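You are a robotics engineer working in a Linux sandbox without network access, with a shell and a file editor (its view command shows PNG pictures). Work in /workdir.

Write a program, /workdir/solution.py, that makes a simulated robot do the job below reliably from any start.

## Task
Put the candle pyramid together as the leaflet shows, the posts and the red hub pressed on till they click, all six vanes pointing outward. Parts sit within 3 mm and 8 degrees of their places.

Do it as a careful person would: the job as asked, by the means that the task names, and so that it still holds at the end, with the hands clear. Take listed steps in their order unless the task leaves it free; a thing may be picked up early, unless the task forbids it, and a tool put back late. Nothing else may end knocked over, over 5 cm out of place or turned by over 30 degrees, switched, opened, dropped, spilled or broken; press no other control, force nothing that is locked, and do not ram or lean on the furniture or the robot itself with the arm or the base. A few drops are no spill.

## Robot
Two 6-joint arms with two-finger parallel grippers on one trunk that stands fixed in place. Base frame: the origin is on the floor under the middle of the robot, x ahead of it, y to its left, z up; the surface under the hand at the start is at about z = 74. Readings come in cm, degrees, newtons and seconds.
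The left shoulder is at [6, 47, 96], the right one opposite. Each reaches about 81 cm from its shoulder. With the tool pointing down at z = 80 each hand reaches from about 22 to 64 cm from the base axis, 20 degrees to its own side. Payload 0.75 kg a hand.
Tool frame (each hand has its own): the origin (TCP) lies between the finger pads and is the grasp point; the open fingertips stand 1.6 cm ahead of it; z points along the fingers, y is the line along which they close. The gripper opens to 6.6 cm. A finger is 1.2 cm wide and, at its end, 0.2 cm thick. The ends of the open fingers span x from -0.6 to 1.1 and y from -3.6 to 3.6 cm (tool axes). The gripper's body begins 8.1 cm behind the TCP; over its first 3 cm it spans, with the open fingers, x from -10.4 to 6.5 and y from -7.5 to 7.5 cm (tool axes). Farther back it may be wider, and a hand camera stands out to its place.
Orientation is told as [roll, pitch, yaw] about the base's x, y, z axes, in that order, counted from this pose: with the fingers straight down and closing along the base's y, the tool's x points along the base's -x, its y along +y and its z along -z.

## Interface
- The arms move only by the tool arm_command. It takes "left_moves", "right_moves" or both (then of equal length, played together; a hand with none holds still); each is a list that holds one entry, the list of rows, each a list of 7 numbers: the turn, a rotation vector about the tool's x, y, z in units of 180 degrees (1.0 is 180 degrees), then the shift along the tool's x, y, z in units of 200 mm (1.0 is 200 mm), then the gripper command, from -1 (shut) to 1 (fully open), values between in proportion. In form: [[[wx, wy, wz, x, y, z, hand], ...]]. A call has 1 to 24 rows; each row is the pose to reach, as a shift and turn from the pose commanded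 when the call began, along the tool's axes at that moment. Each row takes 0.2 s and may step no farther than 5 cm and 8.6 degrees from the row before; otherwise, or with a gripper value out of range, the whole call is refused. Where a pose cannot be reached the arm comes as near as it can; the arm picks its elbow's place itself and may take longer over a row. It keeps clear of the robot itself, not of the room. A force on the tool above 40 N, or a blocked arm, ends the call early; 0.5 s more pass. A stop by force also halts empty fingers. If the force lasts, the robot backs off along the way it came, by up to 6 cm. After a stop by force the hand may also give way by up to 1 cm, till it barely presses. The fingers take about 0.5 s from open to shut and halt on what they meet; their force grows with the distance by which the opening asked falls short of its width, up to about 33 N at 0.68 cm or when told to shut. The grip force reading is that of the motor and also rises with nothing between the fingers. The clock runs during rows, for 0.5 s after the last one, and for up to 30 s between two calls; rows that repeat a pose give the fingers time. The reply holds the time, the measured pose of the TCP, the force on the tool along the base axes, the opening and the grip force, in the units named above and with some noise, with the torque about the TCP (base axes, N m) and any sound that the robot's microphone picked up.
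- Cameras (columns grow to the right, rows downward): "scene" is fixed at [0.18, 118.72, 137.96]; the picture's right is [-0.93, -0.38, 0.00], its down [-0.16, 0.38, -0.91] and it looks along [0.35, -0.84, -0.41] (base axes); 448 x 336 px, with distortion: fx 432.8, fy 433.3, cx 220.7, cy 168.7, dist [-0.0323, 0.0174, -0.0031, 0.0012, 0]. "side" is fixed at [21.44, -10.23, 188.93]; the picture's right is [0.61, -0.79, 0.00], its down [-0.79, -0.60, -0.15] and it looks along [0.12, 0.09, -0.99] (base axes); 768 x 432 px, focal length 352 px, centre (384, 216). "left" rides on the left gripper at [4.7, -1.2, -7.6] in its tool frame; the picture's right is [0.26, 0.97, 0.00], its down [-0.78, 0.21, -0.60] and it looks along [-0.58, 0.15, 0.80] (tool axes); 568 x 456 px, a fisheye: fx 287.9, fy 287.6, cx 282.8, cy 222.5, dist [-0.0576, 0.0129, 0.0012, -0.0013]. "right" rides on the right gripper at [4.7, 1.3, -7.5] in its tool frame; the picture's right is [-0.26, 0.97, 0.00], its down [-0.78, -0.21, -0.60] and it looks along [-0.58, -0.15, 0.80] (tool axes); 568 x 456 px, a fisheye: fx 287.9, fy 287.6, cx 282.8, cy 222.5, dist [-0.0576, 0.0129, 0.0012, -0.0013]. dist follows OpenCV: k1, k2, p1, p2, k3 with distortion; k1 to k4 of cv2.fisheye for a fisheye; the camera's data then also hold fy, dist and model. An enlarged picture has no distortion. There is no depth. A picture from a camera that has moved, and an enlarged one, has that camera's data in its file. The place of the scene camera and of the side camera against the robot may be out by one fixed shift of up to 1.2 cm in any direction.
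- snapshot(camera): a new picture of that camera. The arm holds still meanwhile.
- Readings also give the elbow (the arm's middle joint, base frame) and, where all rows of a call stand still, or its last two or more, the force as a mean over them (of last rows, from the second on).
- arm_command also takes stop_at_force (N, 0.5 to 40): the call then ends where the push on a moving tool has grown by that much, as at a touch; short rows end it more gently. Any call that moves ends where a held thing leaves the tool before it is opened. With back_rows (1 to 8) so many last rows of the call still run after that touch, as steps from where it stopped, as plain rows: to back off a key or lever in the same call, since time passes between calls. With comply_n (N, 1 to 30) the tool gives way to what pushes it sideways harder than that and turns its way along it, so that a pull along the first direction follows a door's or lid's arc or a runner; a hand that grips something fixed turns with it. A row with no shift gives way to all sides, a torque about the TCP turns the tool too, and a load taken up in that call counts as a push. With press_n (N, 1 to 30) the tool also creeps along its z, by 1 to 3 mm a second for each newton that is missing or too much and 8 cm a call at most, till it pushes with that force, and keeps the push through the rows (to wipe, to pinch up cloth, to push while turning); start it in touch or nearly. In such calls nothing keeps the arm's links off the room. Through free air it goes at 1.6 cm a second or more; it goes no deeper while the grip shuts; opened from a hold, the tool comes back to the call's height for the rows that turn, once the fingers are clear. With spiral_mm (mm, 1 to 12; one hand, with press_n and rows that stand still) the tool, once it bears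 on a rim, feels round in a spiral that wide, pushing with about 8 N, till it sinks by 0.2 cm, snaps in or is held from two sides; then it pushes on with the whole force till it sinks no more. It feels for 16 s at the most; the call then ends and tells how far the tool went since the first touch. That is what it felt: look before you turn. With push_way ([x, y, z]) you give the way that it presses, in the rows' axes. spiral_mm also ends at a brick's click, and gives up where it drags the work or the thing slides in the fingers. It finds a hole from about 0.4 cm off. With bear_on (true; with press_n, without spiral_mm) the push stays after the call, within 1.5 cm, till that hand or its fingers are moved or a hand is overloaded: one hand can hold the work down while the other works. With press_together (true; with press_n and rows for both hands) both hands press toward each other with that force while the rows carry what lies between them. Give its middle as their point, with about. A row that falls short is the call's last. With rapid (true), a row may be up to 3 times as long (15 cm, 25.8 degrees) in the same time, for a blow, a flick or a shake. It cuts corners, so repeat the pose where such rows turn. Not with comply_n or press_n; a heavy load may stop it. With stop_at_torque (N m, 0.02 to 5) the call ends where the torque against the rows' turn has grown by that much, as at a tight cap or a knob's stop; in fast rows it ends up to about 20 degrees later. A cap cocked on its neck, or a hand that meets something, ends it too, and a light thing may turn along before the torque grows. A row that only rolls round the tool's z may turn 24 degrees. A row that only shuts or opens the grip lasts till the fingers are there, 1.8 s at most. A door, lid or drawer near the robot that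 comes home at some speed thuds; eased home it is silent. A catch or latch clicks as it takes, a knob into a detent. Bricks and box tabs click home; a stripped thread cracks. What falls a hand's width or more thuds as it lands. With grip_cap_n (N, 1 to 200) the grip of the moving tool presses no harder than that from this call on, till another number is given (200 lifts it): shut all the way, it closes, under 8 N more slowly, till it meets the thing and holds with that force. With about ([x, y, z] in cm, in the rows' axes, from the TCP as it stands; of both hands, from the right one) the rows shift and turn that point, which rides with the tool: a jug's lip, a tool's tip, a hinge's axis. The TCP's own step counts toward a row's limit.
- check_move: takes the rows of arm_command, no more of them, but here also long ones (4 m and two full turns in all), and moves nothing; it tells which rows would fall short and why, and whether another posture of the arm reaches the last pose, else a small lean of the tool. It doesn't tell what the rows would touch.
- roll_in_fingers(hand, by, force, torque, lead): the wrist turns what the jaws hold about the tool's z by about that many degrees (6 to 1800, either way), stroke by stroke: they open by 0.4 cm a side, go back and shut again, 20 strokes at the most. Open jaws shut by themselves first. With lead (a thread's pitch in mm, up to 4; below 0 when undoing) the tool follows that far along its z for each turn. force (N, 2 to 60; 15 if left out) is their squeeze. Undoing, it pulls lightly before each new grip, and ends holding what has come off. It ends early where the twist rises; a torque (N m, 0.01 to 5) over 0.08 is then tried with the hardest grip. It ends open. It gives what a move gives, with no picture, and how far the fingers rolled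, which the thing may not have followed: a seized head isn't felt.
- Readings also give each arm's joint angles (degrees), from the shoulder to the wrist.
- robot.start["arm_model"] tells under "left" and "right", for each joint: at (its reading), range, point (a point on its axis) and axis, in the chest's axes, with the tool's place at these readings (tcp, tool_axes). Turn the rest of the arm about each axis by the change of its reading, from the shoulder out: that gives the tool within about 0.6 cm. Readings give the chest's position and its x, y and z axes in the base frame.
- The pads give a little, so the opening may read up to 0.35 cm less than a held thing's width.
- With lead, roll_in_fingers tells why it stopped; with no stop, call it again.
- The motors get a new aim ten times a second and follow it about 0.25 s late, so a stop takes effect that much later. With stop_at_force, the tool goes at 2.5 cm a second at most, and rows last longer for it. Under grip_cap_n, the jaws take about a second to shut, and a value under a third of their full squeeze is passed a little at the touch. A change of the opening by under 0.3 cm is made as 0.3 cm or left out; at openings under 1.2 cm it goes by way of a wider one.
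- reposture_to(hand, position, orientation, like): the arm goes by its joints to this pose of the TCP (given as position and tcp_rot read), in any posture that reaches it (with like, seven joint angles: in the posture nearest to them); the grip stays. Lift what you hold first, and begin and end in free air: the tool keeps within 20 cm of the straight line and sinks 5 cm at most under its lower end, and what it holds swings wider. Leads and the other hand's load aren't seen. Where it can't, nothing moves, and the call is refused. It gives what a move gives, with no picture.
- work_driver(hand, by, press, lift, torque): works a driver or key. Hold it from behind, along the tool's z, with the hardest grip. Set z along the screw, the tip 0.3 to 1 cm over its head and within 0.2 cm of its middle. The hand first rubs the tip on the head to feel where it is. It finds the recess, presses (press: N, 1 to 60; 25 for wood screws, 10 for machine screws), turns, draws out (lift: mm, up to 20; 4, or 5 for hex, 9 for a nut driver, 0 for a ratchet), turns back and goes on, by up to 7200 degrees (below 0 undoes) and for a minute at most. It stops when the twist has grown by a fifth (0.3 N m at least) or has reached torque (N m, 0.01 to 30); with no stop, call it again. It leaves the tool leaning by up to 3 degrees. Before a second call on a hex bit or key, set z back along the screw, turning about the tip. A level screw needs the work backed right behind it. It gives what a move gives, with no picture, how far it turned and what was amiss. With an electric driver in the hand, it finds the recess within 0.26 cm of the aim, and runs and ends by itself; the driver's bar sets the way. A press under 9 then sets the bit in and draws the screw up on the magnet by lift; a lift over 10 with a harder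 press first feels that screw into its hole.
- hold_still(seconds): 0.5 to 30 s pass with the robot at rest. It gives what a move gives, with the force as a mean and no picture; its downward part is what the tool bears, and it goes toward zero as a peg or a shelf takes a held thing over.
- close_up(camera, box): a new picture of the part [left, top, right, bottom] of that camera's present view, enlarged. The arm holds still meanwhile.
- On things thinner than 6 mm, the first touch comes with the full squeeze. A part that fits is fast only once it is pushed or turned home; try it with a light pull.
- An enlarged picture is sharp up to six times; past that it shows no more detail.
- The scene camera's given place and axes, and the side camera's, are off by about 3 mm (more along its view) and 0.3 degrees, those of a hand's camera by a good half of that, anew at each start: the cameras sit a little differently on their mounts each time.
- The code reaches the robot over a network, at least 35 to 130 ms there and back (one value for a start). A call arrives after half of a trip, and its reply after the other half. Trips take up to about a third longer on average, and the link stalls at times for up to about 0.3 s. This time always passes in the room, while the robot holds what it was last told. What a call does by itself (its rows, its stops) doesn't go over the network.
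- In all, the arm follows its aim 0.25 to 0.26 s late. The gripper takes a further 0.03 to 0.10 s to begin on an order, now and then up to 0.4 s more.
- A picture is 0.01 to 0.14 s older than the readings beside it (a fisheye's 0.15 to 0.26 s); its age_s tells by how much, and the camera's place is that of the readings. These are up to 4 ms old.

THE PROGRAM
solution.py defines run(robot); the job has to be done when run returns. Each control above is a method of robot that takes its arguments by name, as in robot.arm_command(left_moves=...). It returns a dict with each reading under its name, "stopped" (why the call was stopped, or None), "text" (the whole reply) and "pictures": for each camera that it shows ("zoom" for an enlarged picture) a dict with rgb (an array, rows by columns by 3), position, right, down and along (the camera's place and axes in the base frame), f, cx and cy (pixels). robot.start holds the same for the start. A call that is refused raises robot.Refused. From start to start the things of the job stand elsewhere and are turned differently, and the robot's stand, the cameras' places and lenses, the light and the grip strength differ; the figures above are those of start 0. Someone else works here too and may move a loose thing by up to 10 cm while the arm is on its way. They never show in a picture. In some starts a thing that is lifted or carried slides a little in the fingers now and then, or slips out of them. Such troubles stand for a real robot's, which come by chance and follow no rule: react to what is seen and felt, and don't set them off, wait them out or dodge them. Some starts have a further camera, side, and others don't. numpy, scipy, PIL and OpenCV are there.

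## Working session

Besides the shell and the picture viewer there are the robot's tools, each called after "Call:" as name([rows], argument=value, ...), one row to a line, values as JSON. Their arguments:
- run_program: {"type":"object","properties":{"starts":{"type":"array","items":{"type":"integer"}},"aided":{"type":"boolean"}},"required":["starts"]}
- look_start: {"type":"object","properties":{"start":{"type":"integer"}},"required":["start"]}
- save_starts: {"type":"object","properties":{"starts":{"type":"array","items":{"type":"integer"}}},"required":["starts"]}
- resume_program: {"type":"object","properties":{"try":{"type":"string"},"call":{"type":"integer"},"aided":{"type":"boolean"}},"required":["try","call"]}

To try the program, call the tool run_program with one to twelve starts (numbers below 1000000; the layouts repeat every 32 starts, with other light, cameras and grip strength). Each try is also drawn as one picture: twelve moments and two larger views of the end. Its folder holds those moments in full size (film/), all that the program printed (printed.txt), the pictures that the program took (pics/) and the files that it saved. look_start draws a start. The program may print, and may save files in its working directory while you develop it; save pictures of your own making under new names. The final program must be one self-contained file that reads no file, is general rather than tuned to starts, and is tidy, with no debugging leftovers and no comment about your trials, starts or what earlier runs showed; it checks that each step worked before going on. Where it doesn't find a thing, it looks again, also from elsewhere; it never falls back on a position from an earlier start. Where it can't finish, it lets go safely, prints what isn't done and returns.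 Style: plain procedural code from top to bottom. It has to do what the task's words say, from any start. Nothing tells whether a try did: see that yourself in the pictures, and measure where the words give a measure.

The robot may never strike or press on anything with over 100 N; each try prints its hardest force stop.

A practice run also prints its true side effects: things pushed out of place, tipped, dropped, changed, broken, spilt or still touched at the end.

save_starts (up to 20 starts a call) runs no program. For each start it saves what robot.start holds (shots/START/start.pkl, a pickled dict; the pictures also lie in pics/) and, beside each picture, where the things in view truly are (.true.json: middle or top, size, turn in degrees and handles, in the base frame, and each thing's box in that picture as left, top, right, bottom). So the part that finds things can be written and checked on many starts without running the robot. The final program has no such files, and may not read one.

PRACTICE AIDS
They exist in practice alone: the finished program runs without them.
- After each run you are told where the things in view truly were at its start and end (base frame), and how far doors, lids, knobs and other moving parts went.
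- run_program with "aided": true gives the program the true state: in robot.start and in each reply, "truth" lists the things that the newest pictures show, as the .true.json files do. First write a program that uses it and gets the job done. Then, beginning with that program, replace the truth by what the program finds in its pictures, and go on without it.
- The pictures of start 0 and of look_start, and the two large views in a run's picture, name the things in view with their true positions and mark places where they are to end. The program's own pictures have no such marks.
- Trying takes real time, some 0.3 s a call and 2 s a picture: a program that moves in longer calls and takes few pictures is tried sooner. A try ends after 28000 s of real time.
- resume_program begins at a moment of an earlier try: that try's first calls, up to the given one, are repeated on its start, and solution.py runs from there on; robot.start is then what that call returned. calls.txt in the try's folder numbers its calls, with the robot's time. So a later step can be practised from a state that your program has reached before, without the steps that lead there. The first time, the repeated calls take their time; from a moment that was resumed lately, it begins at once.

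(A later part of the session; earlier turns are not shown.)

```bash
cd /workdir; cat src/g_room.py src/h_plan.py src/h2_ways.py
```

```text
# --------------------------------------------------------- keeping clear of things

FAR = 2.5


def box_corners(xs, ys, zs):
    return np.array([(x, y, z) for x in xs for y in ys for z in zs], float)


def cloud_of(bodies, spacing):
    """Points on the faces of convex bodies."""
    points = []
    for corners in bodies:
        for a, b, c in corners[ConvexHull(corners).simplices]:
            count = int(1.5 * max(norm(b - a), norm(c - b), norm(a - c)) / spacing) + 1
            u, v = np.mgrid[:count + 1, :count + 1].reshape(2, -1) / count
            points.append((a + u[:, None] * (b - a) + v[:, None] * (c - a))[u + v < 1.001])
    points = np.vstack(points)
    return points[np.unique((points / spacing).round(), axis=0, return_index=True)[1]].astype(np.float32)


def solid(bodies, spacing):
    corners = np.vstack(bodies)
    return Record(planes=np.array([piece(c) for c in bodies], np.float32), corners=corners, low=corners.min(0),
                  high=corners.max(0), bodies=bodies, cloud=cloud_of(bodies, spacing))


def finger_corners(span):
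    cuts = ((1.6, -0.5, 0.85, 0, 0.2), (-4.3, -2.7, 2.8, 0.3, 3.1), (-7, -2.7, 2.8, 0.3, 3.1))
    finger = np.vstack([box_corners((x0, x1), (span / 2 + y0, span / 2 + y1), [z]) for z, x0, x1, y0, y1 in cuts])
    return [finger, finger * [1, -1, 1]]


@lru_cache(None)
def hand_solid(span):
    """The fingers as they are, and the rest of the hand with some room around it."""
    camera_box = np.vstack([box_corners([x], (-3, 3), zs) for x, zs in ((-11.2, (-9.1, -13.2)), (-6, (-10.8, -14.2)),
                                                                        (-3, (-10.8, -13.5)))])
    return solid(finger_corners(span) + [box_corners((-2.7, 2.7), (-7.9, 7.9), (-6.7, -10.6)),
                                         box_corners((2, 6.9), (-3.1, 3.1), (-6.6, -10.3)), camera_box,
                                         box_corners((-4.3, 3.6), (-3.4, 3.4), (-8.5, -24))], 1.0)


SOLIDS = {kind: solid(S.corners, {"base": 0.6, "leaflet": 1.3}.get(kind, 0.35 if kind in STEPS else 0.5))
          for kind, S in SHAPES.items()}
STAND = cloud_of([box_corners((14, 18), (-58, 58), (74, 84))], 1.2)


def gap(body, T, cloud):
    """The distance from a solid at the pose T to the nearest point of the cloud, up to FAR."""
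    local = (cloud - T[:3, 3].astype(np.float32)) @ T[:3, :3].astype(np.float32)
    local = local[((local > body.low - FAR) & (local < body.high + FAR)).all(1)]
    if not len(local):
        return FAR
    planes = body.planes.transpose(1, 0, 2)
    return min(FAR, (planes[..., :3] @ local.T + planes[..., 3:]).max(0).min())


def pose_of(part):
    if part.holder:
        return part.holder.pose @ part.grip
    return pose_of(part.parent) @ part.seat if part.parent else part.pose


def arm_cloud(arm, q, span):
    elbow, wrist, T, _ = links(arm.shoulder, q)
    middles = np.vstack([np.linspace(arm.shoulder, elbow, 9), np.linspace(elbow, wrist, 9)])
    return np.vstack([apply(T, hand_solid(round(span, 1)).cloud)] + [middles + 4 * way for way in (*np.eye(3), *-np.eye(3))])


def room_of(world, without=(), more=()):
    """What a hand has to keep clear of."""
    clouds = [apply(pose_of(part), SOLIDS[part.kind].cloud) for part in world.parts if part not in without]
    return Record(cloud=np.vstack([STAND, world.fixtures, *clouds, *more]).astype(np.float32), table=world.table + world.unknown)


def room_for(world, arm):
    other = other_arm(world, arm)
    return room_of(world, [arm.load], [arm_cloud(other, other.q, other.opening)])


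def other_arm(world, arm):
    return world.arms["left" if arm.side == "right" else "right"]


def free_arms(world, spot):
    return sorted((arm for arm in world.arms.values() if not arm.load), key=lambda arm: norm(arm.shoulder - spot))


def body_gap(room, body, T):
    return min(gap(body, T, room.cloud), (body.corners @ T[2, :3]).min() + T[2, 3] - room.table)


def arm_gap(room, arm, q, span, load=None):
    """How far the forearm, the hand and what it holds stay from everything else."""
    elbow, wrist, T, _ = links(arm.shoulder, q)
    least = body_gap(room, hand_solid(round(span, 1)), T)
    if load and least > 0:
        least = min(least, body_gap(room, SOLIDS[load.kind], T @ load.grip))
    if least > 0:
        way, off = unit(elbow - wrist).astype(np.float32), room.cloud - wrist.astype(np.float32)
        along = off @ way
        near = np.einsum("ij,ij->i", off, off) - along ** 2 + (along - np.clip(along, 0, FOREARM)) ** 2
        least = min(least, np.sqrt(max(near.min(), 0)) - 4.5)
    return least


def travel(arm, q0, q1):
    """About how far any point of the hand goes between two postures."""
    return norm((q1 - q0) * [1.0, 1.0, 0.8, 0.35, 0.38, 0.25])


def route(world, arm, goal, span, margin):
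    """Postures that lead clear of everything to the goal, or None."""
    room = room_for(world, arm)
    ends = [arm.q, goal]
    end_gaps = [arm_gap(room, arm, q, span, arm.load) for q in ends]

    def free(q):
        wanted = min([margin] + [g - 0.15 + margin ** 2 / 20 * travel(arm, q, end) for g, end in zip(end_gaps, ends)])
        return arm_gap(room, arm, q, span, arm.load) >= wanted

    def passable(q0, q1):
        shares = np.linspace(0, 1, int(travel(arm, q0, q1) / 1.5) + 3)[1:-1]
        return all(free(q0 + share * (q1 - q0)) for share in world.chance.permutation(shares))

    nodes, lengths = list(ends), {}
    for batch in range(4):
        for end in ends:
            T = links(arm.shoulder, end)[2]
            for up, back in ((4, 0), (9, 0), (16, 3), (24, 6), (0, 5), (3, 10), (10, 12)):
                shift = up * EZ - back * T[:3, 2] + world.chance.normal(0, 2 * batch, 3)
                q = nearest_posture(arm, shifted(T, shift) @ spin(world.chance.normal(0, 8 * batch, 3)), end)
                if q is not None and free(q):
                    nodes.append(q)
        while True:
            table = [[lengths.get((min(i, k), max(i, k)), travel(arm, a, b) + 6) for k, b in enumerate(nodes)]
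                     for i, a in enumerate(nodes)]
            total, before = dijkstra(table, indices=0, return_predecessors=True)
            if not np.isfinite(total[1]):
                break
            chain = [1]
            while chain[0]:
                chain.insert(0, before[chain[0]])
            legs = [leg for leg in map(tuple, np.sort([chain[:-1], chain[1:]], 0).T) if leg not in lengths]
            for i, k in legs:
                lengths[i, k] = table[i][k] if passable(nodes[i], nodes[k]) else np.inf
                if np.isinf(lengths[i, k]):
                    break
            else:
                return [nodes[k] for k in chain[1:]]
    return None


# ------------------------------------------------------------ choosing grasps

def pinches(point, closing, toward, leans, width, cost=0.0, depth=0.0, final=True):
    """Grasps on a point that lies depth ahead of the TCP, leaning about the closing line.

    pose is the tool in the part's frame as it comes, shut as it holds; a final grasp can put the part in."""
    grasps = []
    for lean in leans:
        z = turn(lean * np.asarray(closing)) @ toward
        for y in (closing, -closing):
            x = np.cross(y, z)
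            T = frame(point - depth * z - 0.1 * x, np.stack([x, y, z], 1))
            grasps.append(Record(pose=T, shut=T, width=width, cost=cost + 0.8 * (x[2] > 0.2), final=final))
            grasps[-1].plain = grasps[-1]
    return grasps


def upright_pinches(spots, leans):
    return [g for height, width, cost, depth in spots for lean in leans
            for g in pinches(height * EZ, EY, -EZ, [lean], width, cost + height * np.sin(np.radians(lean)) ** 2 / 8, depth)]


def askew(grasps, point, angles, axis=EX):
    """The grasps, and the same turned about an axis of the part; the fingers set the part right as they shut."""
    return grasps + [Record(**{**vars(g), "pose": nudged(g.pose, np.r_[a * axis, ORIGIN], point),
                               "cost": g.cost + 0.2 + (a / 35) ** 2, "width": g.width + abs(a) / 35})
                     for g in grasps for a in angles]


def vane_pinches():
    """On the head's sides, for putting it in; on the peg, the head's length or the blade, for picking it up."""
    head, peg, middle = 1.05 * EZ, -0.55 * EZ, 0.38 * EZ
    sideways = [*range(30, 151, 15), *range(-150, -29, 15)]
    grasps = askew(pinches(head, EY, -EZ, range(-60, 61, 15), 1.2, 0, 0.8), head, (-25, -13, 13, 25))
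    grasps += askew(pinches(peg, EX, EZ, range(-135, 136, 15), 0.66, 1.0, 1.3, False), peg, (-30, -15, 15, 30), EZ)
    grasps += askew(pinches(middle, EZ, EX, sideways, 3.2, 1.5, 1.3, False), middle, (-14, 14))
    across, normal = PITCH[:3, 1], PITCH[:3, 2]
    for along, out in ((4.8, 0.4), (6.8, 1.0)):
        for sign in (1, -1):
            point = along * EX + 1.18 * EZ - sign * out * across
            grasps += askew(pinches(point, normal, sign * across, sign * np.arange(-60, 81, 20), 0.25, 0.3, 0.6, False),
                            point, (-45, -33, -18, 18, 33, 45))
    for along, width in ((4.5, 3.1), (7.3, 4.2)):
        grasps += pinches(along * EX + 1.18 * EZ, across, normal, np.add(sideways, 90), width, 2.0, 1.1, False)
    return grasps


LEANS = (0, 15, 25, 35, 45, 55, 65, 75, 85, 95, 110, 130, 150, 180)
GRASPS = {
    "turntable": upright_pinches([(13.5, 0.5, 0, 0), (10, 0.5, 0.2, 0), (3.6, 1.6, 1, 0.8)], LEANS),
    "tree": upright_pinches([(2.7, 2.3, 0, 0), (2.7, 2.3, 0.6, 0.9), (4.1, 1.7, 1, 0.7)], LEANS),
    "post": upright_pinches([(9.3, 1.6, 0, 0), (6.5, 1.6, 0, 0), (12.4, 1.8, 0.6, 0), (4.3, 1.6, 0.5, 0),
                             (9.3, 1.6, 1, 1.0), (4.3, 1.6, 1.2, 1.0), (12.4, 1.8, 1.4, 0.9)], LEANS),
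    "crown": [g for along in (3.3, 5) for g in pinches(along * EX + 0.55 * EZ, EY, -EZ, range(-180, 180, 10), 2.4, 0, 1.3)],
    "hub": upright_pinches([(2.35, 2.2, 0, 0.9)], LEANS[:7])
    + askew(pinches(3.3 * EY + 0.7 * EZ, EZ, -EY, (-40, 0, 40), 1.4, 1, 0.6, False), 3.3 * EY + 0.7 * EZ, (-20, 20)),
    "vane": vane_pinches(),
    "candle": upright_pinches([(5.3, 1.35, 0, 0), (5.5, 1.35, 0.7, 1.1), (2.2, 1.35, 1.2, 1.1)], LEANS),
}
HANDLES = {"turntable": upright_pinches([(13.5, 0.5, 0, 0), (10, 0.5, 0.2, 0)], LEANS[:9]),
           "hub": upright_pinches([(3.95, 1.3, 0, 1.1)], LEANS[:9]),
           "base": upright_pinches([(1.05, 2.1, 0, 1.2)], LEANS[:7])}
SPINS = {"base": 15, "turntable": 15, "tree": 15, "post": 15, "crown": 120, "hub": 15, "vane": 360, "candle": 10}
HOVER = {"turntable": 2.4, "tree": 2.0, "post": 2.4, "crown": 6.3, "hub": 2.2, "vane": 2.2, "candle": 2.5}
CLICKING = ("post", "hub")
BACK = 5.0


def spins(kind):
    return np.array([spin(a * EZ) for a in range(0, 360, SPINS[kind])])


def open_span(width, room=2.0):
    return min(width + room, FULL_OPENING)


def backed(T, distance):
    return shifted(T, -distance * T[:3, 2])


def stance_cost(room, arm, q, span, rise):
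    """What it costs in nearness to things to come in along the fingers to q, and to rise from there."""
    T, cost = links(arm.shoulder, q)[2], 0.0
    for pose, wanted in ((T, 0.7), (backed(T, BACK / 2), 1.2), (backed(T, BACK), 1.8), (shifted(T, rise * EZ), 1.2)):
        near = nearest_posture(arm, pose, q)
        if near is None or abs(near - q).max() > 45 or abs(near[4]) < 8 or near[2] < 18:
            return np.inf
        least = arm_gap(room, arm, near, span)
        if least < 0.03:
            return np.inf
        cost += 1.5 * max(1 - least / wanted, 0) ** 2
    return cost


def push_cost(arm, poses):
    """What it costs that a push with a leaning tool twists the soft wrist."""
    lean, out = HAND_LENGTH * poses[:, :2, 2], unit(poses[:, :2, 3] - arm.shoulder[:2])
    return 0.07 * abs((lean * out).sum(1)) + 0.25 * abs((lean * out[:, ::-1] * [1, -1]).sum(1))


def best_stance(room, arm, poses, span, rise, limit=np.inf, pushing=False):
    """The cheapest of the tool poses, with its posture and cost."""
    q, strain = easiest_postures(arm.shoulder, poses)
    strain = strain + pushing * push_cost(arm, poses)
    best = Record(cost=np.inf)
    for k in np.argsort(strain):
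        if strain[k] + 0.05 >= min(best.cost, limit):
            break
        cost = strain[k] + stance_cost(room, arm, q[k], span, rise)
        if cost < best.cost:
            best = Record(cost=cost, pose=poses[k], q=q[k], index=k)
    return best


for kind, grasps in GRASPS.items():
    grasps[:] = [g for g in grasps if all(
        gap(hand_solid(round(open_span(g.width, 1.2), 1)), backed(g.pose, back), SOLIDS[kind].cloud) > 0.1
        for back in (0, 1.5, 3))]


# ------------------------------------------------- planning a part's way to its seat

HAND_OVER_COST = 3.0
MEETING_SPOTS = np.array([(x, y, z) for x in (31, 38) for y in (-12, 0, 12) for z in (90, 98, 107)], float)
MEETINGS = np.array([frame(MEETING_SPOTS[k % len(MEETING_SPOTS)], R)
                     for k, R in enumerate(Rotation.random(6000, random_state=0).as_matrix())])
NO_WAY = Record(cost=np.inf)


def new_search(world, kind, seats):
    """What the planning for a kind of part keeps at hand. A setting is a turn of the rotor, with its cost."""
    carrier, middle = first_of(world, STEPS[kind].parent), first_of(world, "base").pose[:3, 3]
    moving = [p for p in world.parts if p.holder or p.kind == kind and is_loose(p) and norm(p.pose[:3, 3] - middle) < 12]
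    spots = np.array([seat @ turned_by for seat in seats for turned_by in spins(kind)])
    search = Record(world=world, kind=kind, spots=spots, settings=[], known={}, least={})
    for by in [0] + [30, -30, 60, -60, 90, -90, 120, -120, 150, -150, 180] * (kind in ("tree", "vane")):
        turn_in_mind(world, carrier, by)
        cost = (1.5 + abs(by) / 60 + world.spoiled.get("swing", 0)) * (by != 0)
        search.settings.append(Record(by=by, cost=cost, room=room_of(world, moving), goals=pose_of(carrier) @ spots))
        turn_in_mind(world, carrier, -by)
    goals, costs = (np.array([getattr(s, name) for s in search.settings]) for name in ("goals", "cost"))
    for arm in world.arms.values():
        least = {g: (easiest_postures(arm.shoulder, goals @ g.shut)[1].min(1) + costs).min()
                 for g in GRASPS[kind] if g.final and g.plain is g}
        search.least[arm] = np.array([least.get(g.plain, np.inf) for g in GRASPS[kind]])
    return search


def way_in(search, arm, hold, limit):
    """How an arm can put the part into a seat as it holds it, and by how much the rotor has to be turned for that."""
    best, key = NO_WAY, (arm.side, "place")
    for setting in search.settings if hold.final else []:
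        effort = setting.cost + search.world.spoiled.get(key, 0)
        stance = best_stance(setting.room, arm, setting.goals @ hold.shut, open_span(hold.width, 1), HOVER[search.kind],
                             min(best.cost, limit) - effort, search.kind in CLICKING)
        if effort + stance.cost < best.cost:
            best = Record(cost=effort + stance.cost, act="place", key=key, by=setting.by, stance=stance,
                          seat=search.spots[stance.index])
    return best


@lru_cache(100000)
def hands_apart(first, second, turned_by):
    """Whether two hands on one part keep clear of each other as one comes and the other goes."""
    second = turned_grasp(second, spin(turned_by * EZ))
    for staying, moving in ((first, second), (second, first)):
        cloud = apply(staying.shut, hand_solid(round(staying.width, 1)).cloud).astype(np.float32)
        hand = hand_solid(round(open_span(moving.width), 1))
        if any(gap(hand, backed(moving.shut, back), cloud) < 0.7 for back in (0, BACK / 2, BACK)):
            return False
    return True


def meeting(search, giver, hold, grasp, limit):
    """The postures of both arms for a hand-over."""
    taker, room = other_arm(search.world, giver), search.settings[0].room
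    poses = MEETINGS @ frame(-MIDDLES[search.kind])
    (giving, first), (taking, second) = (easiest_postures(a.shoulder, poses @ g.shut)
                                         for a, g in ((giver, hold), (taker, grasp)))
    costs = 0.5 * (first + second) + (MEETINGS[:, 2, 3] - 90) / 40
    for k in np.argsort(costs)[:40]:
        if costs[k] >= limit:
            break
        sides = ((giver, giving[k], hold, taker, taking[k]), (taker, taking[k], grasp, giver, giving[k]))
        if all(stance_cost(room, arm, q, FULL_OPENING, 0) == 0
               and arm_gap(Record(cloud=arm_cloud(other, beside, 0), table=0), arm, q, g.width) > 0.3
               for arm, q, g, other, beside in sides):
            if body_gap(room, SOLIDS[search.kind], poses[k]) > 2:
                return Record(cost=costs[k], giving=giving[k], taking=taking[k])
    return NO_WAY


def way_on(search, arm, hold, passes, limit=np.inf):
    """The cheapest way from a hold to a seat, with up to so many hand-overs."""
    best, searched = search.known.get((arm, hold, passes), (NO_WAY, -np.inf))
    if best.cost < searched or limit <= searched:
        return best
    best, other = way_on(search, arm, hold, 0, limit) if passes else way_in(search, arm, hold, limit), other_arm(search.world, arm)
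    if passes:
        grasps, turns = GRASPS[search.kind], range(0, 360, max(45, SPINS[search.kind]))
        least = np.minimum(search.least[other], HAND_OVER_COST + search.least[arm].min() if passes > 1 else np.inf)
        facing = np.array([g.shut[:3, 2] for g in grasps]) @ np.transpose([hold.shut[:3, 2] @ turn(a * EZ) for a in turns])
        costs = [g.cost + search.world.spoiled.get((other.side, g), 0) if g.plain is g else np.inf for g in grasps]
        efforts = HAND_OVER_COST + np.array(costs)[:, None] + 0.4 * facing
        bounds = efforts + least[:, None]
        for k, t in zip(*np.unravel_index(np.argsort(bounds, None), bounds.shape)):
            allowed = min(best.cost - 0.5, limit, 18)
            if bounds[k, t] >= allowed:
                break
            if hands_apart(hold, grasps[k], turns[t]):
                rest = way_on(search, other, grasps[k], passes - 1, allowed - efforts[k, t])
                if efforts[k, t] + rest.cost < allowed:
                    grasp = turned_grasp(grasps[k], spin(turns[t] * EZ))
                    place = meeting(search, arm, hold, grasp, allowed - efforts[k, t] - rest.cost)
                    if place.cost < np.inf:
                        best = Record(cost=efforts[k, t] + rest.cost + place.cost, act="pass", key=(other.side, grasps[k]),
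                                      by=rest.by, grasp=grasp, meeting=place)
    search.known[arm, hold, passes] = best, limit
    return best


def turned_grasp(grasp, turned_by):
    return Record(**{**vars(grasp), "pose": turned_by @ grasp.pose, "shut": turned_by @ grasp.shut})


def pick_options(search, part):
    """The grasps on a loose part, each with the least that its whole way can cost.

    Where room is short, a grasp may be taken with a narrower opening or a little higher.
    A part that is stuck in its seat has to be drawn out as it was put in."""
    world, grasps, options = search.world, GRASPS[part.kind], []
    stuck = norm(search.settings[0].goals[:, :3, 3] - part.pose[:3, 3], axis=1).min() < STEPS[part.kind].depth
    room = room_of(world, [part])
    room.table = min(room.table, corners_of(part)[:, 2].min()) - 0.05
    poses = part.pose @ spins(part.kind) @ np.array([g.pose for g in grasps])[:, None]
    for arm in world.arms.values():
        passed = HAND_OVER_COST + min(search.least[other_arm(world, arm)].min(), HAND_OVER_COST + search.least[arm].min())
        strains = easiest_postures(arm.shoulder, poses)[1].min(1)
        for grasp, tools, strain, least in zip(grasps, poses, strains, np.minimum(search.least[arm], passed)):
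            low = tools[:, 2, 3].min() < room.table + 4
            variants = [(0, 0), (0.9, 0)] + [(0, 0.3), (0.9, 0.3), (0.5, 0.6)] * int(low)
            for narrower, higher in variants if grasp.final or not stuck else []:
                effort = grasp.cost + world.spoiled.get((part, arm.side, grasp), 0) + 1.5 * narrower + 3 * higher
                options.append(Record(bound=effort + strain + least, effort=effort, least=least, part=part, room=room, arm=arm,
                                      grasp=grasp, width=grasp.width - narrower, tools=tools, higher=higher))
    return options


def way_up(search, parts):
    """The cheapest way for one of the loose parts; it begins with picking it up."""
    best = NO_WAY
    for o in sorted((option for part in parts for option in pick_options(search, part)), key=lambda option: option.bound):
        allowed = best.cost - 0.3 - o.effort
        if o.bound - o.effort >= allowed:
            break
        stance = best_stance(o.room, o.arm, frame(o.higher * EZ) @ o.tools, open_span(o.width), 3, allowed - o.least)
        if stance.cost + o.least < allowed:
            rest = way_on(search, o.arm, o.grasp.plain, 2, allowed - stance.cost)
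            if stance.cost + rest.cost < allowed:
                grasp = turned_grasp(o.grasp, spins(search.kind)[stance.index])
                grasp.width = o.width
                best = Record(cost=o.effort + stance.cost + rest.cost, act="pick", key=(o.part, o.arm.side, o.grasp), by=rest.by,
                              part=o.part, arm=o.arm, grasp=grasp, stance=stance)
    return best
```

```bash
cd /workdir; cat src/j_act.py src/k_do.py src/l_place.py
```

```text
# ------------------------------------------------------------- getting around

SIGHT = unit([-0.26, 0, 0.96])
VIEW_TURNS = np.array([tool_turn(tilt, heading, roll) for heading in range(-180, 180, 12)
                       for roll, tilts in ((0, (-10, 5, 20, 35, 50, 62)), (180, (20, 35, 50, 65, 80))) for tilt in tilts])


def go(world, arm, goal, span=None):
    """Takes the arm round everything to a posture. Where the wrist is straight, it goes by its joints."""
    span = arm.span if span is None else span
    width = arm.opening if arm.load else max(span, arm.opening)
    path = next(filter(None, (route(world, arm, goal, width, margin) for margin in (2.0, 1.3, 0.7))), None)
    if path is None:
        other = other_arm(world, arm)
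        return not other.load and not is_parked(other) and goal is not arm.rest and park(world, other) and go(world, arm, goal, span)
    pending = []
    for a, b in zip([arm.q, *path], path):
        steps = np.linspace(a, b, 60)
        straight = np.flatnonzero(abs(steps[:, 4]) < 8)
        if len(straight):
            entry, way_out = steps[max(straight[0] - 1, 0)], steps[min(straight[-1] + 1, 59)]
            if straight[0] and follow(arm, pending + [entry], rest=0, span=span):
                return False
            for q in np.linspace(entry, way_out, int(travel(arm, entry, way_out) / 15) + 2)[1:]:
                anchor(arm, q)
            pending = []
        pending.append(b)
    return not follow(arm, pending, span=span)


def glide(arm, T, pace=1.5, **options):
    """Moves the tool straight to T."""
    path = straight_path(arm, arm.q, T)
    return "out of reach" if path is None else follow(arm, path, pace, **options)


def is_parked(arm):
    return travel(arm, arm.q, arm.rest) < 3


def park(world, arm):
    return is_parked(arm) or go(world, arm, arm.rest)


def make_way(world, arm, q):
    """Parks the other arm if it is idle and near to the posture q of this one."""
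    other = other_arm(world, arm)
    apart = cKDTree(arm_cloud(other, other.q, 0)[::8]).query(arm_cloud(arm, q, 0)[::8])[0].min()
    if apart < 10 and not other.load:
        park(world, other)


def viewpoint(world, arm, points, dip, distances=(17, 21, 27), shown=()):
    """A posture from which the arm's camera sees the points, looking down by about dip."""
    focus, room = points.mean(0), room_for(world, arm)
    sights = np.tile(VIEW_TURNS @ SIGHT, (len(distances), 1))
    eyes = focus - sights * np.repeat(distances, len(VIEW_TURNS))[:, None]
    poses = np.tile(np.eye(4), (len(eyes), 1, 1))
    poses[:, :3, :3] = np.tile(VIEW_TURNS, (len(distances), 1, 1))
    poses[:, :3, 3] = eyes - poses[:, :3, :3] @ arm.mount[:3, 3]
    q, costs = easiest_postures(arm.shoulder, poses)
    costs = 0.5 * costs + norm(eyes - focus, axis=1) / 8 + ((np.degrees(np.arcsin(-sights[:, 2])) - dip) / 14) ** 2
    costs += np.nan_to_num(norm(q - arm.q, axis=1)) / 200
    other = other_arm(world, arm)
    pieces = np.concatenate([hand_solid(round(other.opening, 1)).planes @ inv(other.pose)]
                            + [SOLIDS[p.kind].planes @ inv(pose_of(p)) for p in world.parts if p not in shown])
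    ahead = Record(table=room.table, cloud=apply(shifted(other.pose, -4 * EZ), hand_solid(3).cloud).astype(np.float32))
    best, goal = np.inf, None
    for k in np.argsort(costs):
        if costs[k] >= best:
            break
        cost = costs[k] + 6 * hidden(points, eyes[k], pieces).mean()
        if cost < best and min(arm_gap(r, arm, q[k], FULL_OPENING, arm.load) for r in (room, ahead)) > 2.4:
            best, goal = cost, q[k]
    return goal


def watch(world, arm, points, dip, distances=(17, 21, 27), shown=()):
    """Takes an arm to where its camera sees the points."""
    goal = viewpoint(world, arm, points, dip, distances, shown)
    return goal is not None and go(world, arm, goal, None if arm.load else FULL_OPENING)


# ------------------------------------------------------ gripping and handing over

EMPTY = 0.04


def settle(arm, point, tolerance=0.15):
    for _ in range(3):
        if norm(point - arm.pose[:3, 3]) > tolerance:
            steer(arm, arm.pose[:3, 3], point - arm.pose[:3, 3], weights=(1, 1, 1))


def reach_for(world, arm, part, grasp, q):
    """Brings the open fingers round a part, by sight.

    Returns None, or its pose as this hand sees it: without and with a round part's turn about its axis."""
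    T, start, views = links(arm.shoulder, q)[2], pose_of(part), []
    make_way(world, arm, q)
    if not go(world, arm, nearest_posture(arm, backed(T, BACK), q), open_span(grasp.width)):
        return None
    slack = (4, 4, 4, 0.6, 0.6, 0.6) if part.holder else (4, 4, 6, 1, 1, 0.3)
    for back, search, widest in ((1.8, 2.5, 60 * (part.kind in SYMMETRY)), (0, 0, 0)):
        views.append(look_at(arm, part))
        found = refit(world, views, part, slack, search, widest)
        if not found.sure:
            part.lost = True
            return None
        believe(world, part, found.pose)
        goal = motion_of(part.kind, start, found.pose) @ T
        if norm(goal[:3, 3] - T[:3, 3]) > 2 or norm(turn_of(inv(T) @ goal)) > 20:
            return None
        if glide(arm, backed(goal, back), 0.8 + back / 3):
            return None
    settle(arm, goal[:3, 3])
    return motion_of(part.kind, start, found.pose) @ start, found.pose


def shut_on(arm, grasp, seen):
    """Shuts the fingers. Returns where that leaves the part in them, or None if they are empty."""
    set_fingers(arm, 0, 5)
    if arm.opening < max(0.6 * grasp.plain.width - 0.75, EMPTY):
        return None
    plain, grip = inv(grasp.shut) @ grasp.pose @ inv(arm.pose) @ np.array(seen)
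    return shifted(grip, -(plain @ grasp.shut)[1, 3] * EY)


def take_hold(arm, part, grasp, grip):
    part.holder, part.grip, part.grasp, arm.load = arm, grip, grasp, part


def let_go(arm):
    """Opens the fingers a little and draws them back."""
    set_fingers(arm, open_span(max(arm.opening, 0.3), 1.4), 4)
    for back in (BACK, BACK / 2):
        if glide(arm, backed(arm.pose, back), 1.0) != "out of reach":
            break


def still_held(world, arm):
    """Checks by the opening and by sight that the hand has its part, and how."""
    part = arm.load
    seen = see_hold(world, arm, [look_at(arm, part)])
    if arm.opening < (EMPTY if part.grasp.plain.width < 1 else 0.3) and not (seen and part.kind == "vane"):
        part.pose, part.holder, part.lost, arm.load = pose_of(part), None, True, None
    return arm.load is part


def pick(world, part, way):
    arm, grasp = way.arm, way.grasp
    seen = reach_for(world, arm, part, grasp, way.stance.q)
    if seen is None:
        return False
    grip = shut_on(arm, grasp, seen)
    if grip is None:
        part.lost = True
        let_go(arm)
        return False
    take_hold(arm, part, grasp, grip)
    glide(arm, shifted(arm.pose, 3.5 * EZ), 1.0, free=False)
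    return True


def hand_over(world, part, way):
    giver, taker = part.holder, other_arm(world, part.holder)
    make_way(world, giver, way.meeting.giving)
    if not go(world, giver, way.meeting.giving):
        return False
    seen = reach_for(world, taker, part, way.grasp, way.meeting.taking)
    if seen is None:
        return False
    grip = shut_on(taker, way.grasp, seen)
    if grip is None:
        let_go(taker)
        return False
    giver.load = None
    take_hold(taker, part, way.grasp, grip)
    let_go(giver)
    return True


def hold_of(part):
    """The grasp as it is by the last measurement."""
    G = inv(part.grip)
    hold = Record(pose=G, shut=G, width=max(part.holder.opening, 0.2) + 0.2, final=part.grasp.final)
    hold.plain = hold
    return hold


# ---------------------------------------------------------- putting a part in

def landmark(world, kind):
    """What shows where a seat is. The shaft is too thin for that, but it stands in the middle of the base."""
    return first_of(world, "base" if kind == "hub" else STEPS[kind].parent)


def seat_pose(world, kind, seat, mark_pose=None):
    T = pose_of(first_of(world, STEPS[kind].parent)) @ seat
    return T if mark_pose is None else mark_pose @ inv(pose_of(landmark(world, kind))) @ T


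def look_at_seat(world, arm, part):
    return look(arm, np.vstack([corners_of(landmark(world, part.kind)),
                                apply(pose_of(part), [ORIGIN, 1.5 * MIDDLES[part.kind]])]), 20)


def see_seat(world, part, seat, arms, widest):
    """Sees a held part and its seat together. Returns the pose that it is to take as its hand reckons, or None."""
    mark, slack = landmark(world, part.kind), (0.8, 0.8, 6, 0.5, 0.5, 0.4)
    views = [look_at_seat(world, arm, part) for arm in arms]
    fits = (refit(world, [view], mark, slack, 2.0, widest * (mark.kind != "base")) for view in views[::-1])
    found = next((found for found in fits if found.sure), None)
    if not found:
        mark.lost = True
        return None
    believe(world, mark, found.pose)
    below, above = guess_for(world, views, mark, slack), guess_for(world, views, part, HOLD_SLACK)
    fit(views, [below, above], view_slack=(1, 1, 1, 0.3, 0.3, 0.3))
    if above.score < 0.2:
        return None
    part.grip = inv(part.holder.pose) @ above.pose
    return motion_of(part.kind, above.pose, seat_pose(world, part.kind, seat, below.pose)) @ above.pose


def see_amiss(world, part, seat, arms):
    """Sees how a part lies in its seat, since under load the hand is not where it reads.

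    Returns its pose, how far its tip is off, less what a wrong depth in the picture explains, and its lean; or None."""
    mark, tip = landmark(world, part.kind), tip_of(part.kind)
    for arm in arms[::-1]:
        views = [look_at_seat(world, arm, part)]
        below = refit(world, views, mark, (3, 3, 6, 1, 1, 1), 2.0)
        above = refit(world, views, part, HOLD_SLACK if part.holder is arm else (5, 5, 5, 0.6, 0.6, 0.6), 1.2)
        if below.sure and above.sure:
            goal = motion_of(part.kind, above.pose, seat_pose(world, part.kind, seat, below.pose)) @ above.pose
            off, sight = apply(above.pose, tip) - apply(goal, tip), unit(goal[:3, 3] - views[0].pose[:3, 3])
            height = off[2] - sight[2] * (off[:2] @ sight[:2]) / (sight[:2] @ sight[:2] + 0.3)
            return Record(pose=above.pose, aside=off * [1, 1, 0], height=height, lean=norm(turn_of(inv(goal) @ above.pose)))
    return None


def tip_of(kind):
    """The point of a part that enters first."""
    return -STEPS[kind].depth * EZ * (kind not in ("crown", "hub", "candle"))


def step_to(part, goal, height, free=True):
    """Steers the part's tip to a height over its place. Returns what is then amiss."""
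    tip = tip_of(part.kind)
    aim = apply(goal, tip + height * EZ)
    steer(part.holder, apply(pose_of(part), tip), aim - apply(pose_of(part), tip), free)
    return apply(pose_of(part), tip) - aim


def lower_in(part, goal):
    """Brings the tip close over its hole, and then half a centimetre into it."""
    depth = STEPS[part.kind].depth
    for height in (depth + 0.5, depth + 0.25):
        miss = step_to(part, goal, height)
    for _ in range(4):
        if norm(miss[:2]) > (0.05 if part.kind in ("vane", "hub") else 0.08) or miss[2] > 0.2:
            miss = step_to(part, goal, depth + 0.15)
    step_to(part, goal, depth - 0.15, False)
    if 0.05 < step_to(part, goal, depth - 0.55, False)[2] < 0.45:
        step_to(part, goal, depth - 0.8, False)


def hover(part, goal, height, free=True):
    return glide(part.holder, goal @ frame(height * EZ) @ inv(part.grip), 0.7, free=free)


def watch_seat(world, arm, part, seat):
    """Takes a hand's camera to where it sees the part go in."""
    depth = STEPS[part.kind].depth
    around_tip = [polar(0.9, a, z) for a in (0, 120, 240) for z in (depth + 0.1, depth + 0.8)] + tip_of(part.kind)
    return watch(world, arm, apply(seat_pose(world, part.kind, seat), around_tip), 15 if part.kind == "hub" else 28, shown=[part])


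def enter(world, part, seat, arms):
    """Tries till the part's tip is seen to be in its hole. Returns the pose that it is to take, or None."""
    kind, depth = part.kind, STEPS[part.kind].depth
    for attempt in range(5):
        goal = see_seat(world, part, seat, arms, 180 if attempt == 0 else 10)
        if goal is not None and attempt == 0:
            goal = None if hover(part, goal, HOVER[kind]) else see_seat(world, part, seat, arms, 0)
        if goal is not None and kind == "crown":
            for height in np.arange(pose_of(part)[2, 3] - goal[2, 3] - 0.5, 2.3, -0.5):
                step_to(part, goal, height)
            goal = see_seat(world, part, seat, arms, 0)
        if goal is None:
            return None
        lower_in(part, goal)
        seen = see_amiss(world, part, seat, arms)
        if seen and seen.height < depth - 0.35 and norm(seen.aside) < 0.8:
            return goal
        if part.holder.opening < EMPTY or hover(part, goal, depth + 1.1, False):
            return None
    return None


def press_home(world, part, arm, arms):
    """Pushes harder and harder till something is heard.

    The hub is kept in the middle by sight: a shaft that leans on the crown would lever the posts out."""
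    start, clicks, aside, point = arm.q, arm.clicks, np.zeros(3), arm.pose[:3, 3]
    foot = np.r_[pose_of(part)[:2, 3], point[2]] if part.kind in CLICKING else point
    for force in range(5, 30, 3):
        if push_down(arm, start, foot, force, aside) or arm.clicks != clicks or norm(arm.pose[:3, 3] - point) > 2.5:
            break
        seen = part.kind == "hub" and see_amiss(world, part, STEPS["hub"].seats[0], arms)
        if seen:
            aside = np.clip(aside - seen.aside, -1.2, 1.2)
    push_down(arm, np.r_[arm.q[:3], start[3:]], foot, 0)


def place(world, part, way):
    """Puts the held part in, presses it home, lets go and checks how it sits."""
    arm, kind = part.holder, part.kind
    make_way(world, arm, way.stance.q)
    above = (nearest_posture(arm, shifted(way.stance.pose, (HOVER[kind] + more) * EZ), way.stance.q) for more in (1.3, 0))
    if not go(world, arm, next(q for q in above if q is not None)):
        return False
    helper, clicks = other_arm(world, arm), arm.clicks
    arms = [arm, helper] if watch_seat(world, helper, part, way.seat) else [arm]
    goal = enter(world, part, way.seat, arms)
    if goal is None:
        if arm.pose[2, 3] < way.stance.pose[2, 3] + HOVER[kind]:
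            glide(arm, shifted(arm.pose, HOVER[kind] * EZ), 0.7, free=False)
        return False
    for height in (0.25, 0.05) if kind in CLICKING else (0.2, -0.05, -0.25):
        step_to(part, goal, height, False)
    for _ in range(2):
        if kind in CLICKING and arm.clicks <= clicks:
            press_home(world, part, arm, arms)
    part.pressed = int(arm.clicks > clicks)
    part.seat = way.seat @ spin(turn_of(inv(seat_pose(world, kind, way.seat)) @ goal)[2] * (kind in ROUND) * EZ)
    part.parent, part.holder, arm.load = first_of(world, STEPS[kind].parent), None, None
    let_go(arm)
    return part.pressed or sits_well(world, part, arms)


def is_home(kind, aside, height, lean):
    """Whether a part sits in its seat; one that has to click may still lack its last push."""
    return aside < 0.9 and height < (0.5 if kind in CLICKING else 0.27) and lean < 12


def sits_well(world, part, arms):
    """Looks at a part that was put in, if need be from elsewhere. One that is not home counts as loose again."""
    seen = None
    for arm in [None] + free_arms(world, pose_of(part)[:3, 3]):
        if arm is None or watch_seat(world, arm, part, part.seat):
            seen = see_amiss(world, part, part.seat, [arm] if arm else arms) or seen
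            if seen and is_home(part.kind, norm(seen.aside), seen.height, seen.lean):
                return True
    for rider in riders(world, part)[::-1]:
        rider.pose, rider.parent, rider.lost = pose_of(rider), None, True
    part.pose, part.parent, part.lost = seen.pose if seen else pose_of(part), None, not seen
    return False


# ------------------------------------------------- turning the rotor or the base

def arc(part, T, by):
    """The tool's poses as it turns a part about its upright axis."""
    return [nudged(T, np.r_[a * EZ, ORIGIN], pose_of(part)[:3, 3]) for a in np.linspace(0, by, int(abs(by) / 4) + 2)[1:]]


def arc_path(arm, part, q, by):
    path = [q]
    for T in arc(part, links(arm.shoulder, q)[2], by):
        path.append(nearest_posture(arm, T, path[-1]))
        if path[-1] is None or abs(path[-1] - path[-2]).max() > 20 or abs(path[-1][4]) < 10:
            return None
    return path[1:]


def way_round(world, part, by):
    """The hand and the grasp with which to turn a part."""
    rotor = part if part.kind == "base" else first_of(world, "turntable")
    room, still = room_of(world), room_of(world, [rotor] + riders(world, rotor))
    spots = [s @ t for s in (ring(8.8, 0, 3, 60) if part.kind == "base" else [np.eye(4)]) for t in spins(part.kind)]
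    grasps = [turned_grasp(g, spot) for g in HANDLES[part.kind] for spot in spots]
    starts = pose_of(part) @ np.array([g.pose for g in grasps])
    ends = nudged(np.eye(4), np.r_[by * EZ, ORIGIN], pose_of(part)[:3, 3]) @ starts
    best = Record(cost=np.inf)
    for arm in [arm for arm in world.arms.values() if not arm.load]:
        q, costs = easiest_postures(arm.shoulder, starts)
        costs = costs + easiest_postures(arm.shoulder, ends)[1] + [g.cost for g in grasps]
        for k in np.argsort(costs):
            if costs[k] >= best.cost:
                break
            span, path = open_span(grasps[k].width), arc_path(arm, part, q[k], by)
            if path and all(arm_gap(still, arm, step, span) > 0.8 for step in path[::2]):
                cost = costs[k] + stance_cost(room, arm, q[k], span, 0) + stance_cost(still, arm, path[-1], span, 0)
                if cost < best.cost:
                    best = Record(cost=cost, arm=arm, grasp=grasps[k], q=q[k], by=by)
    return best


def swing(world, part, by):
    """Turns the base, the turntable or the hub by that much, or by as much of it as one stroke allows."""
    ways = [way_round(world, part, stroke) for stroke in {by, *np.clip(by, [-70, -45, -25], [70, 45, 25])}]
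    way = min(ways, key=lambda w: w.cost - abs(getattr(w, "by", 0)) / 12)
    if np.isinf(way.cost):
        return False
    arm = way.arm
    if reach_for(world, arm, part, way.grasp, way.q) is None:
        return False
    set_fingers(arm, 0, 5)
    path = arc_path(arm, part, arm.q, way.by)
    turned_round = arm.opening > EMPTY and path is not None and not follow(arm, path, 1.5, free=False)
    if turned_round:
        turn_in_mind(world, part, way.by)
    let_go(arm)
    if part.kind == "base":
        watch(world, arm, apply(part.pose, BASE_RIM), 60, (32, 38), [part])
    found = refit(world, [look_at(arm, part)], part, (1, 1, 8, 0.6, 0.6, 0.4), 4.0 if part.kind == "base" else 2.0, 60)
    part.lost = found.score < 0.4
    if not part.lost:
        believe(world, part, found.pose)
    return turned_round
```

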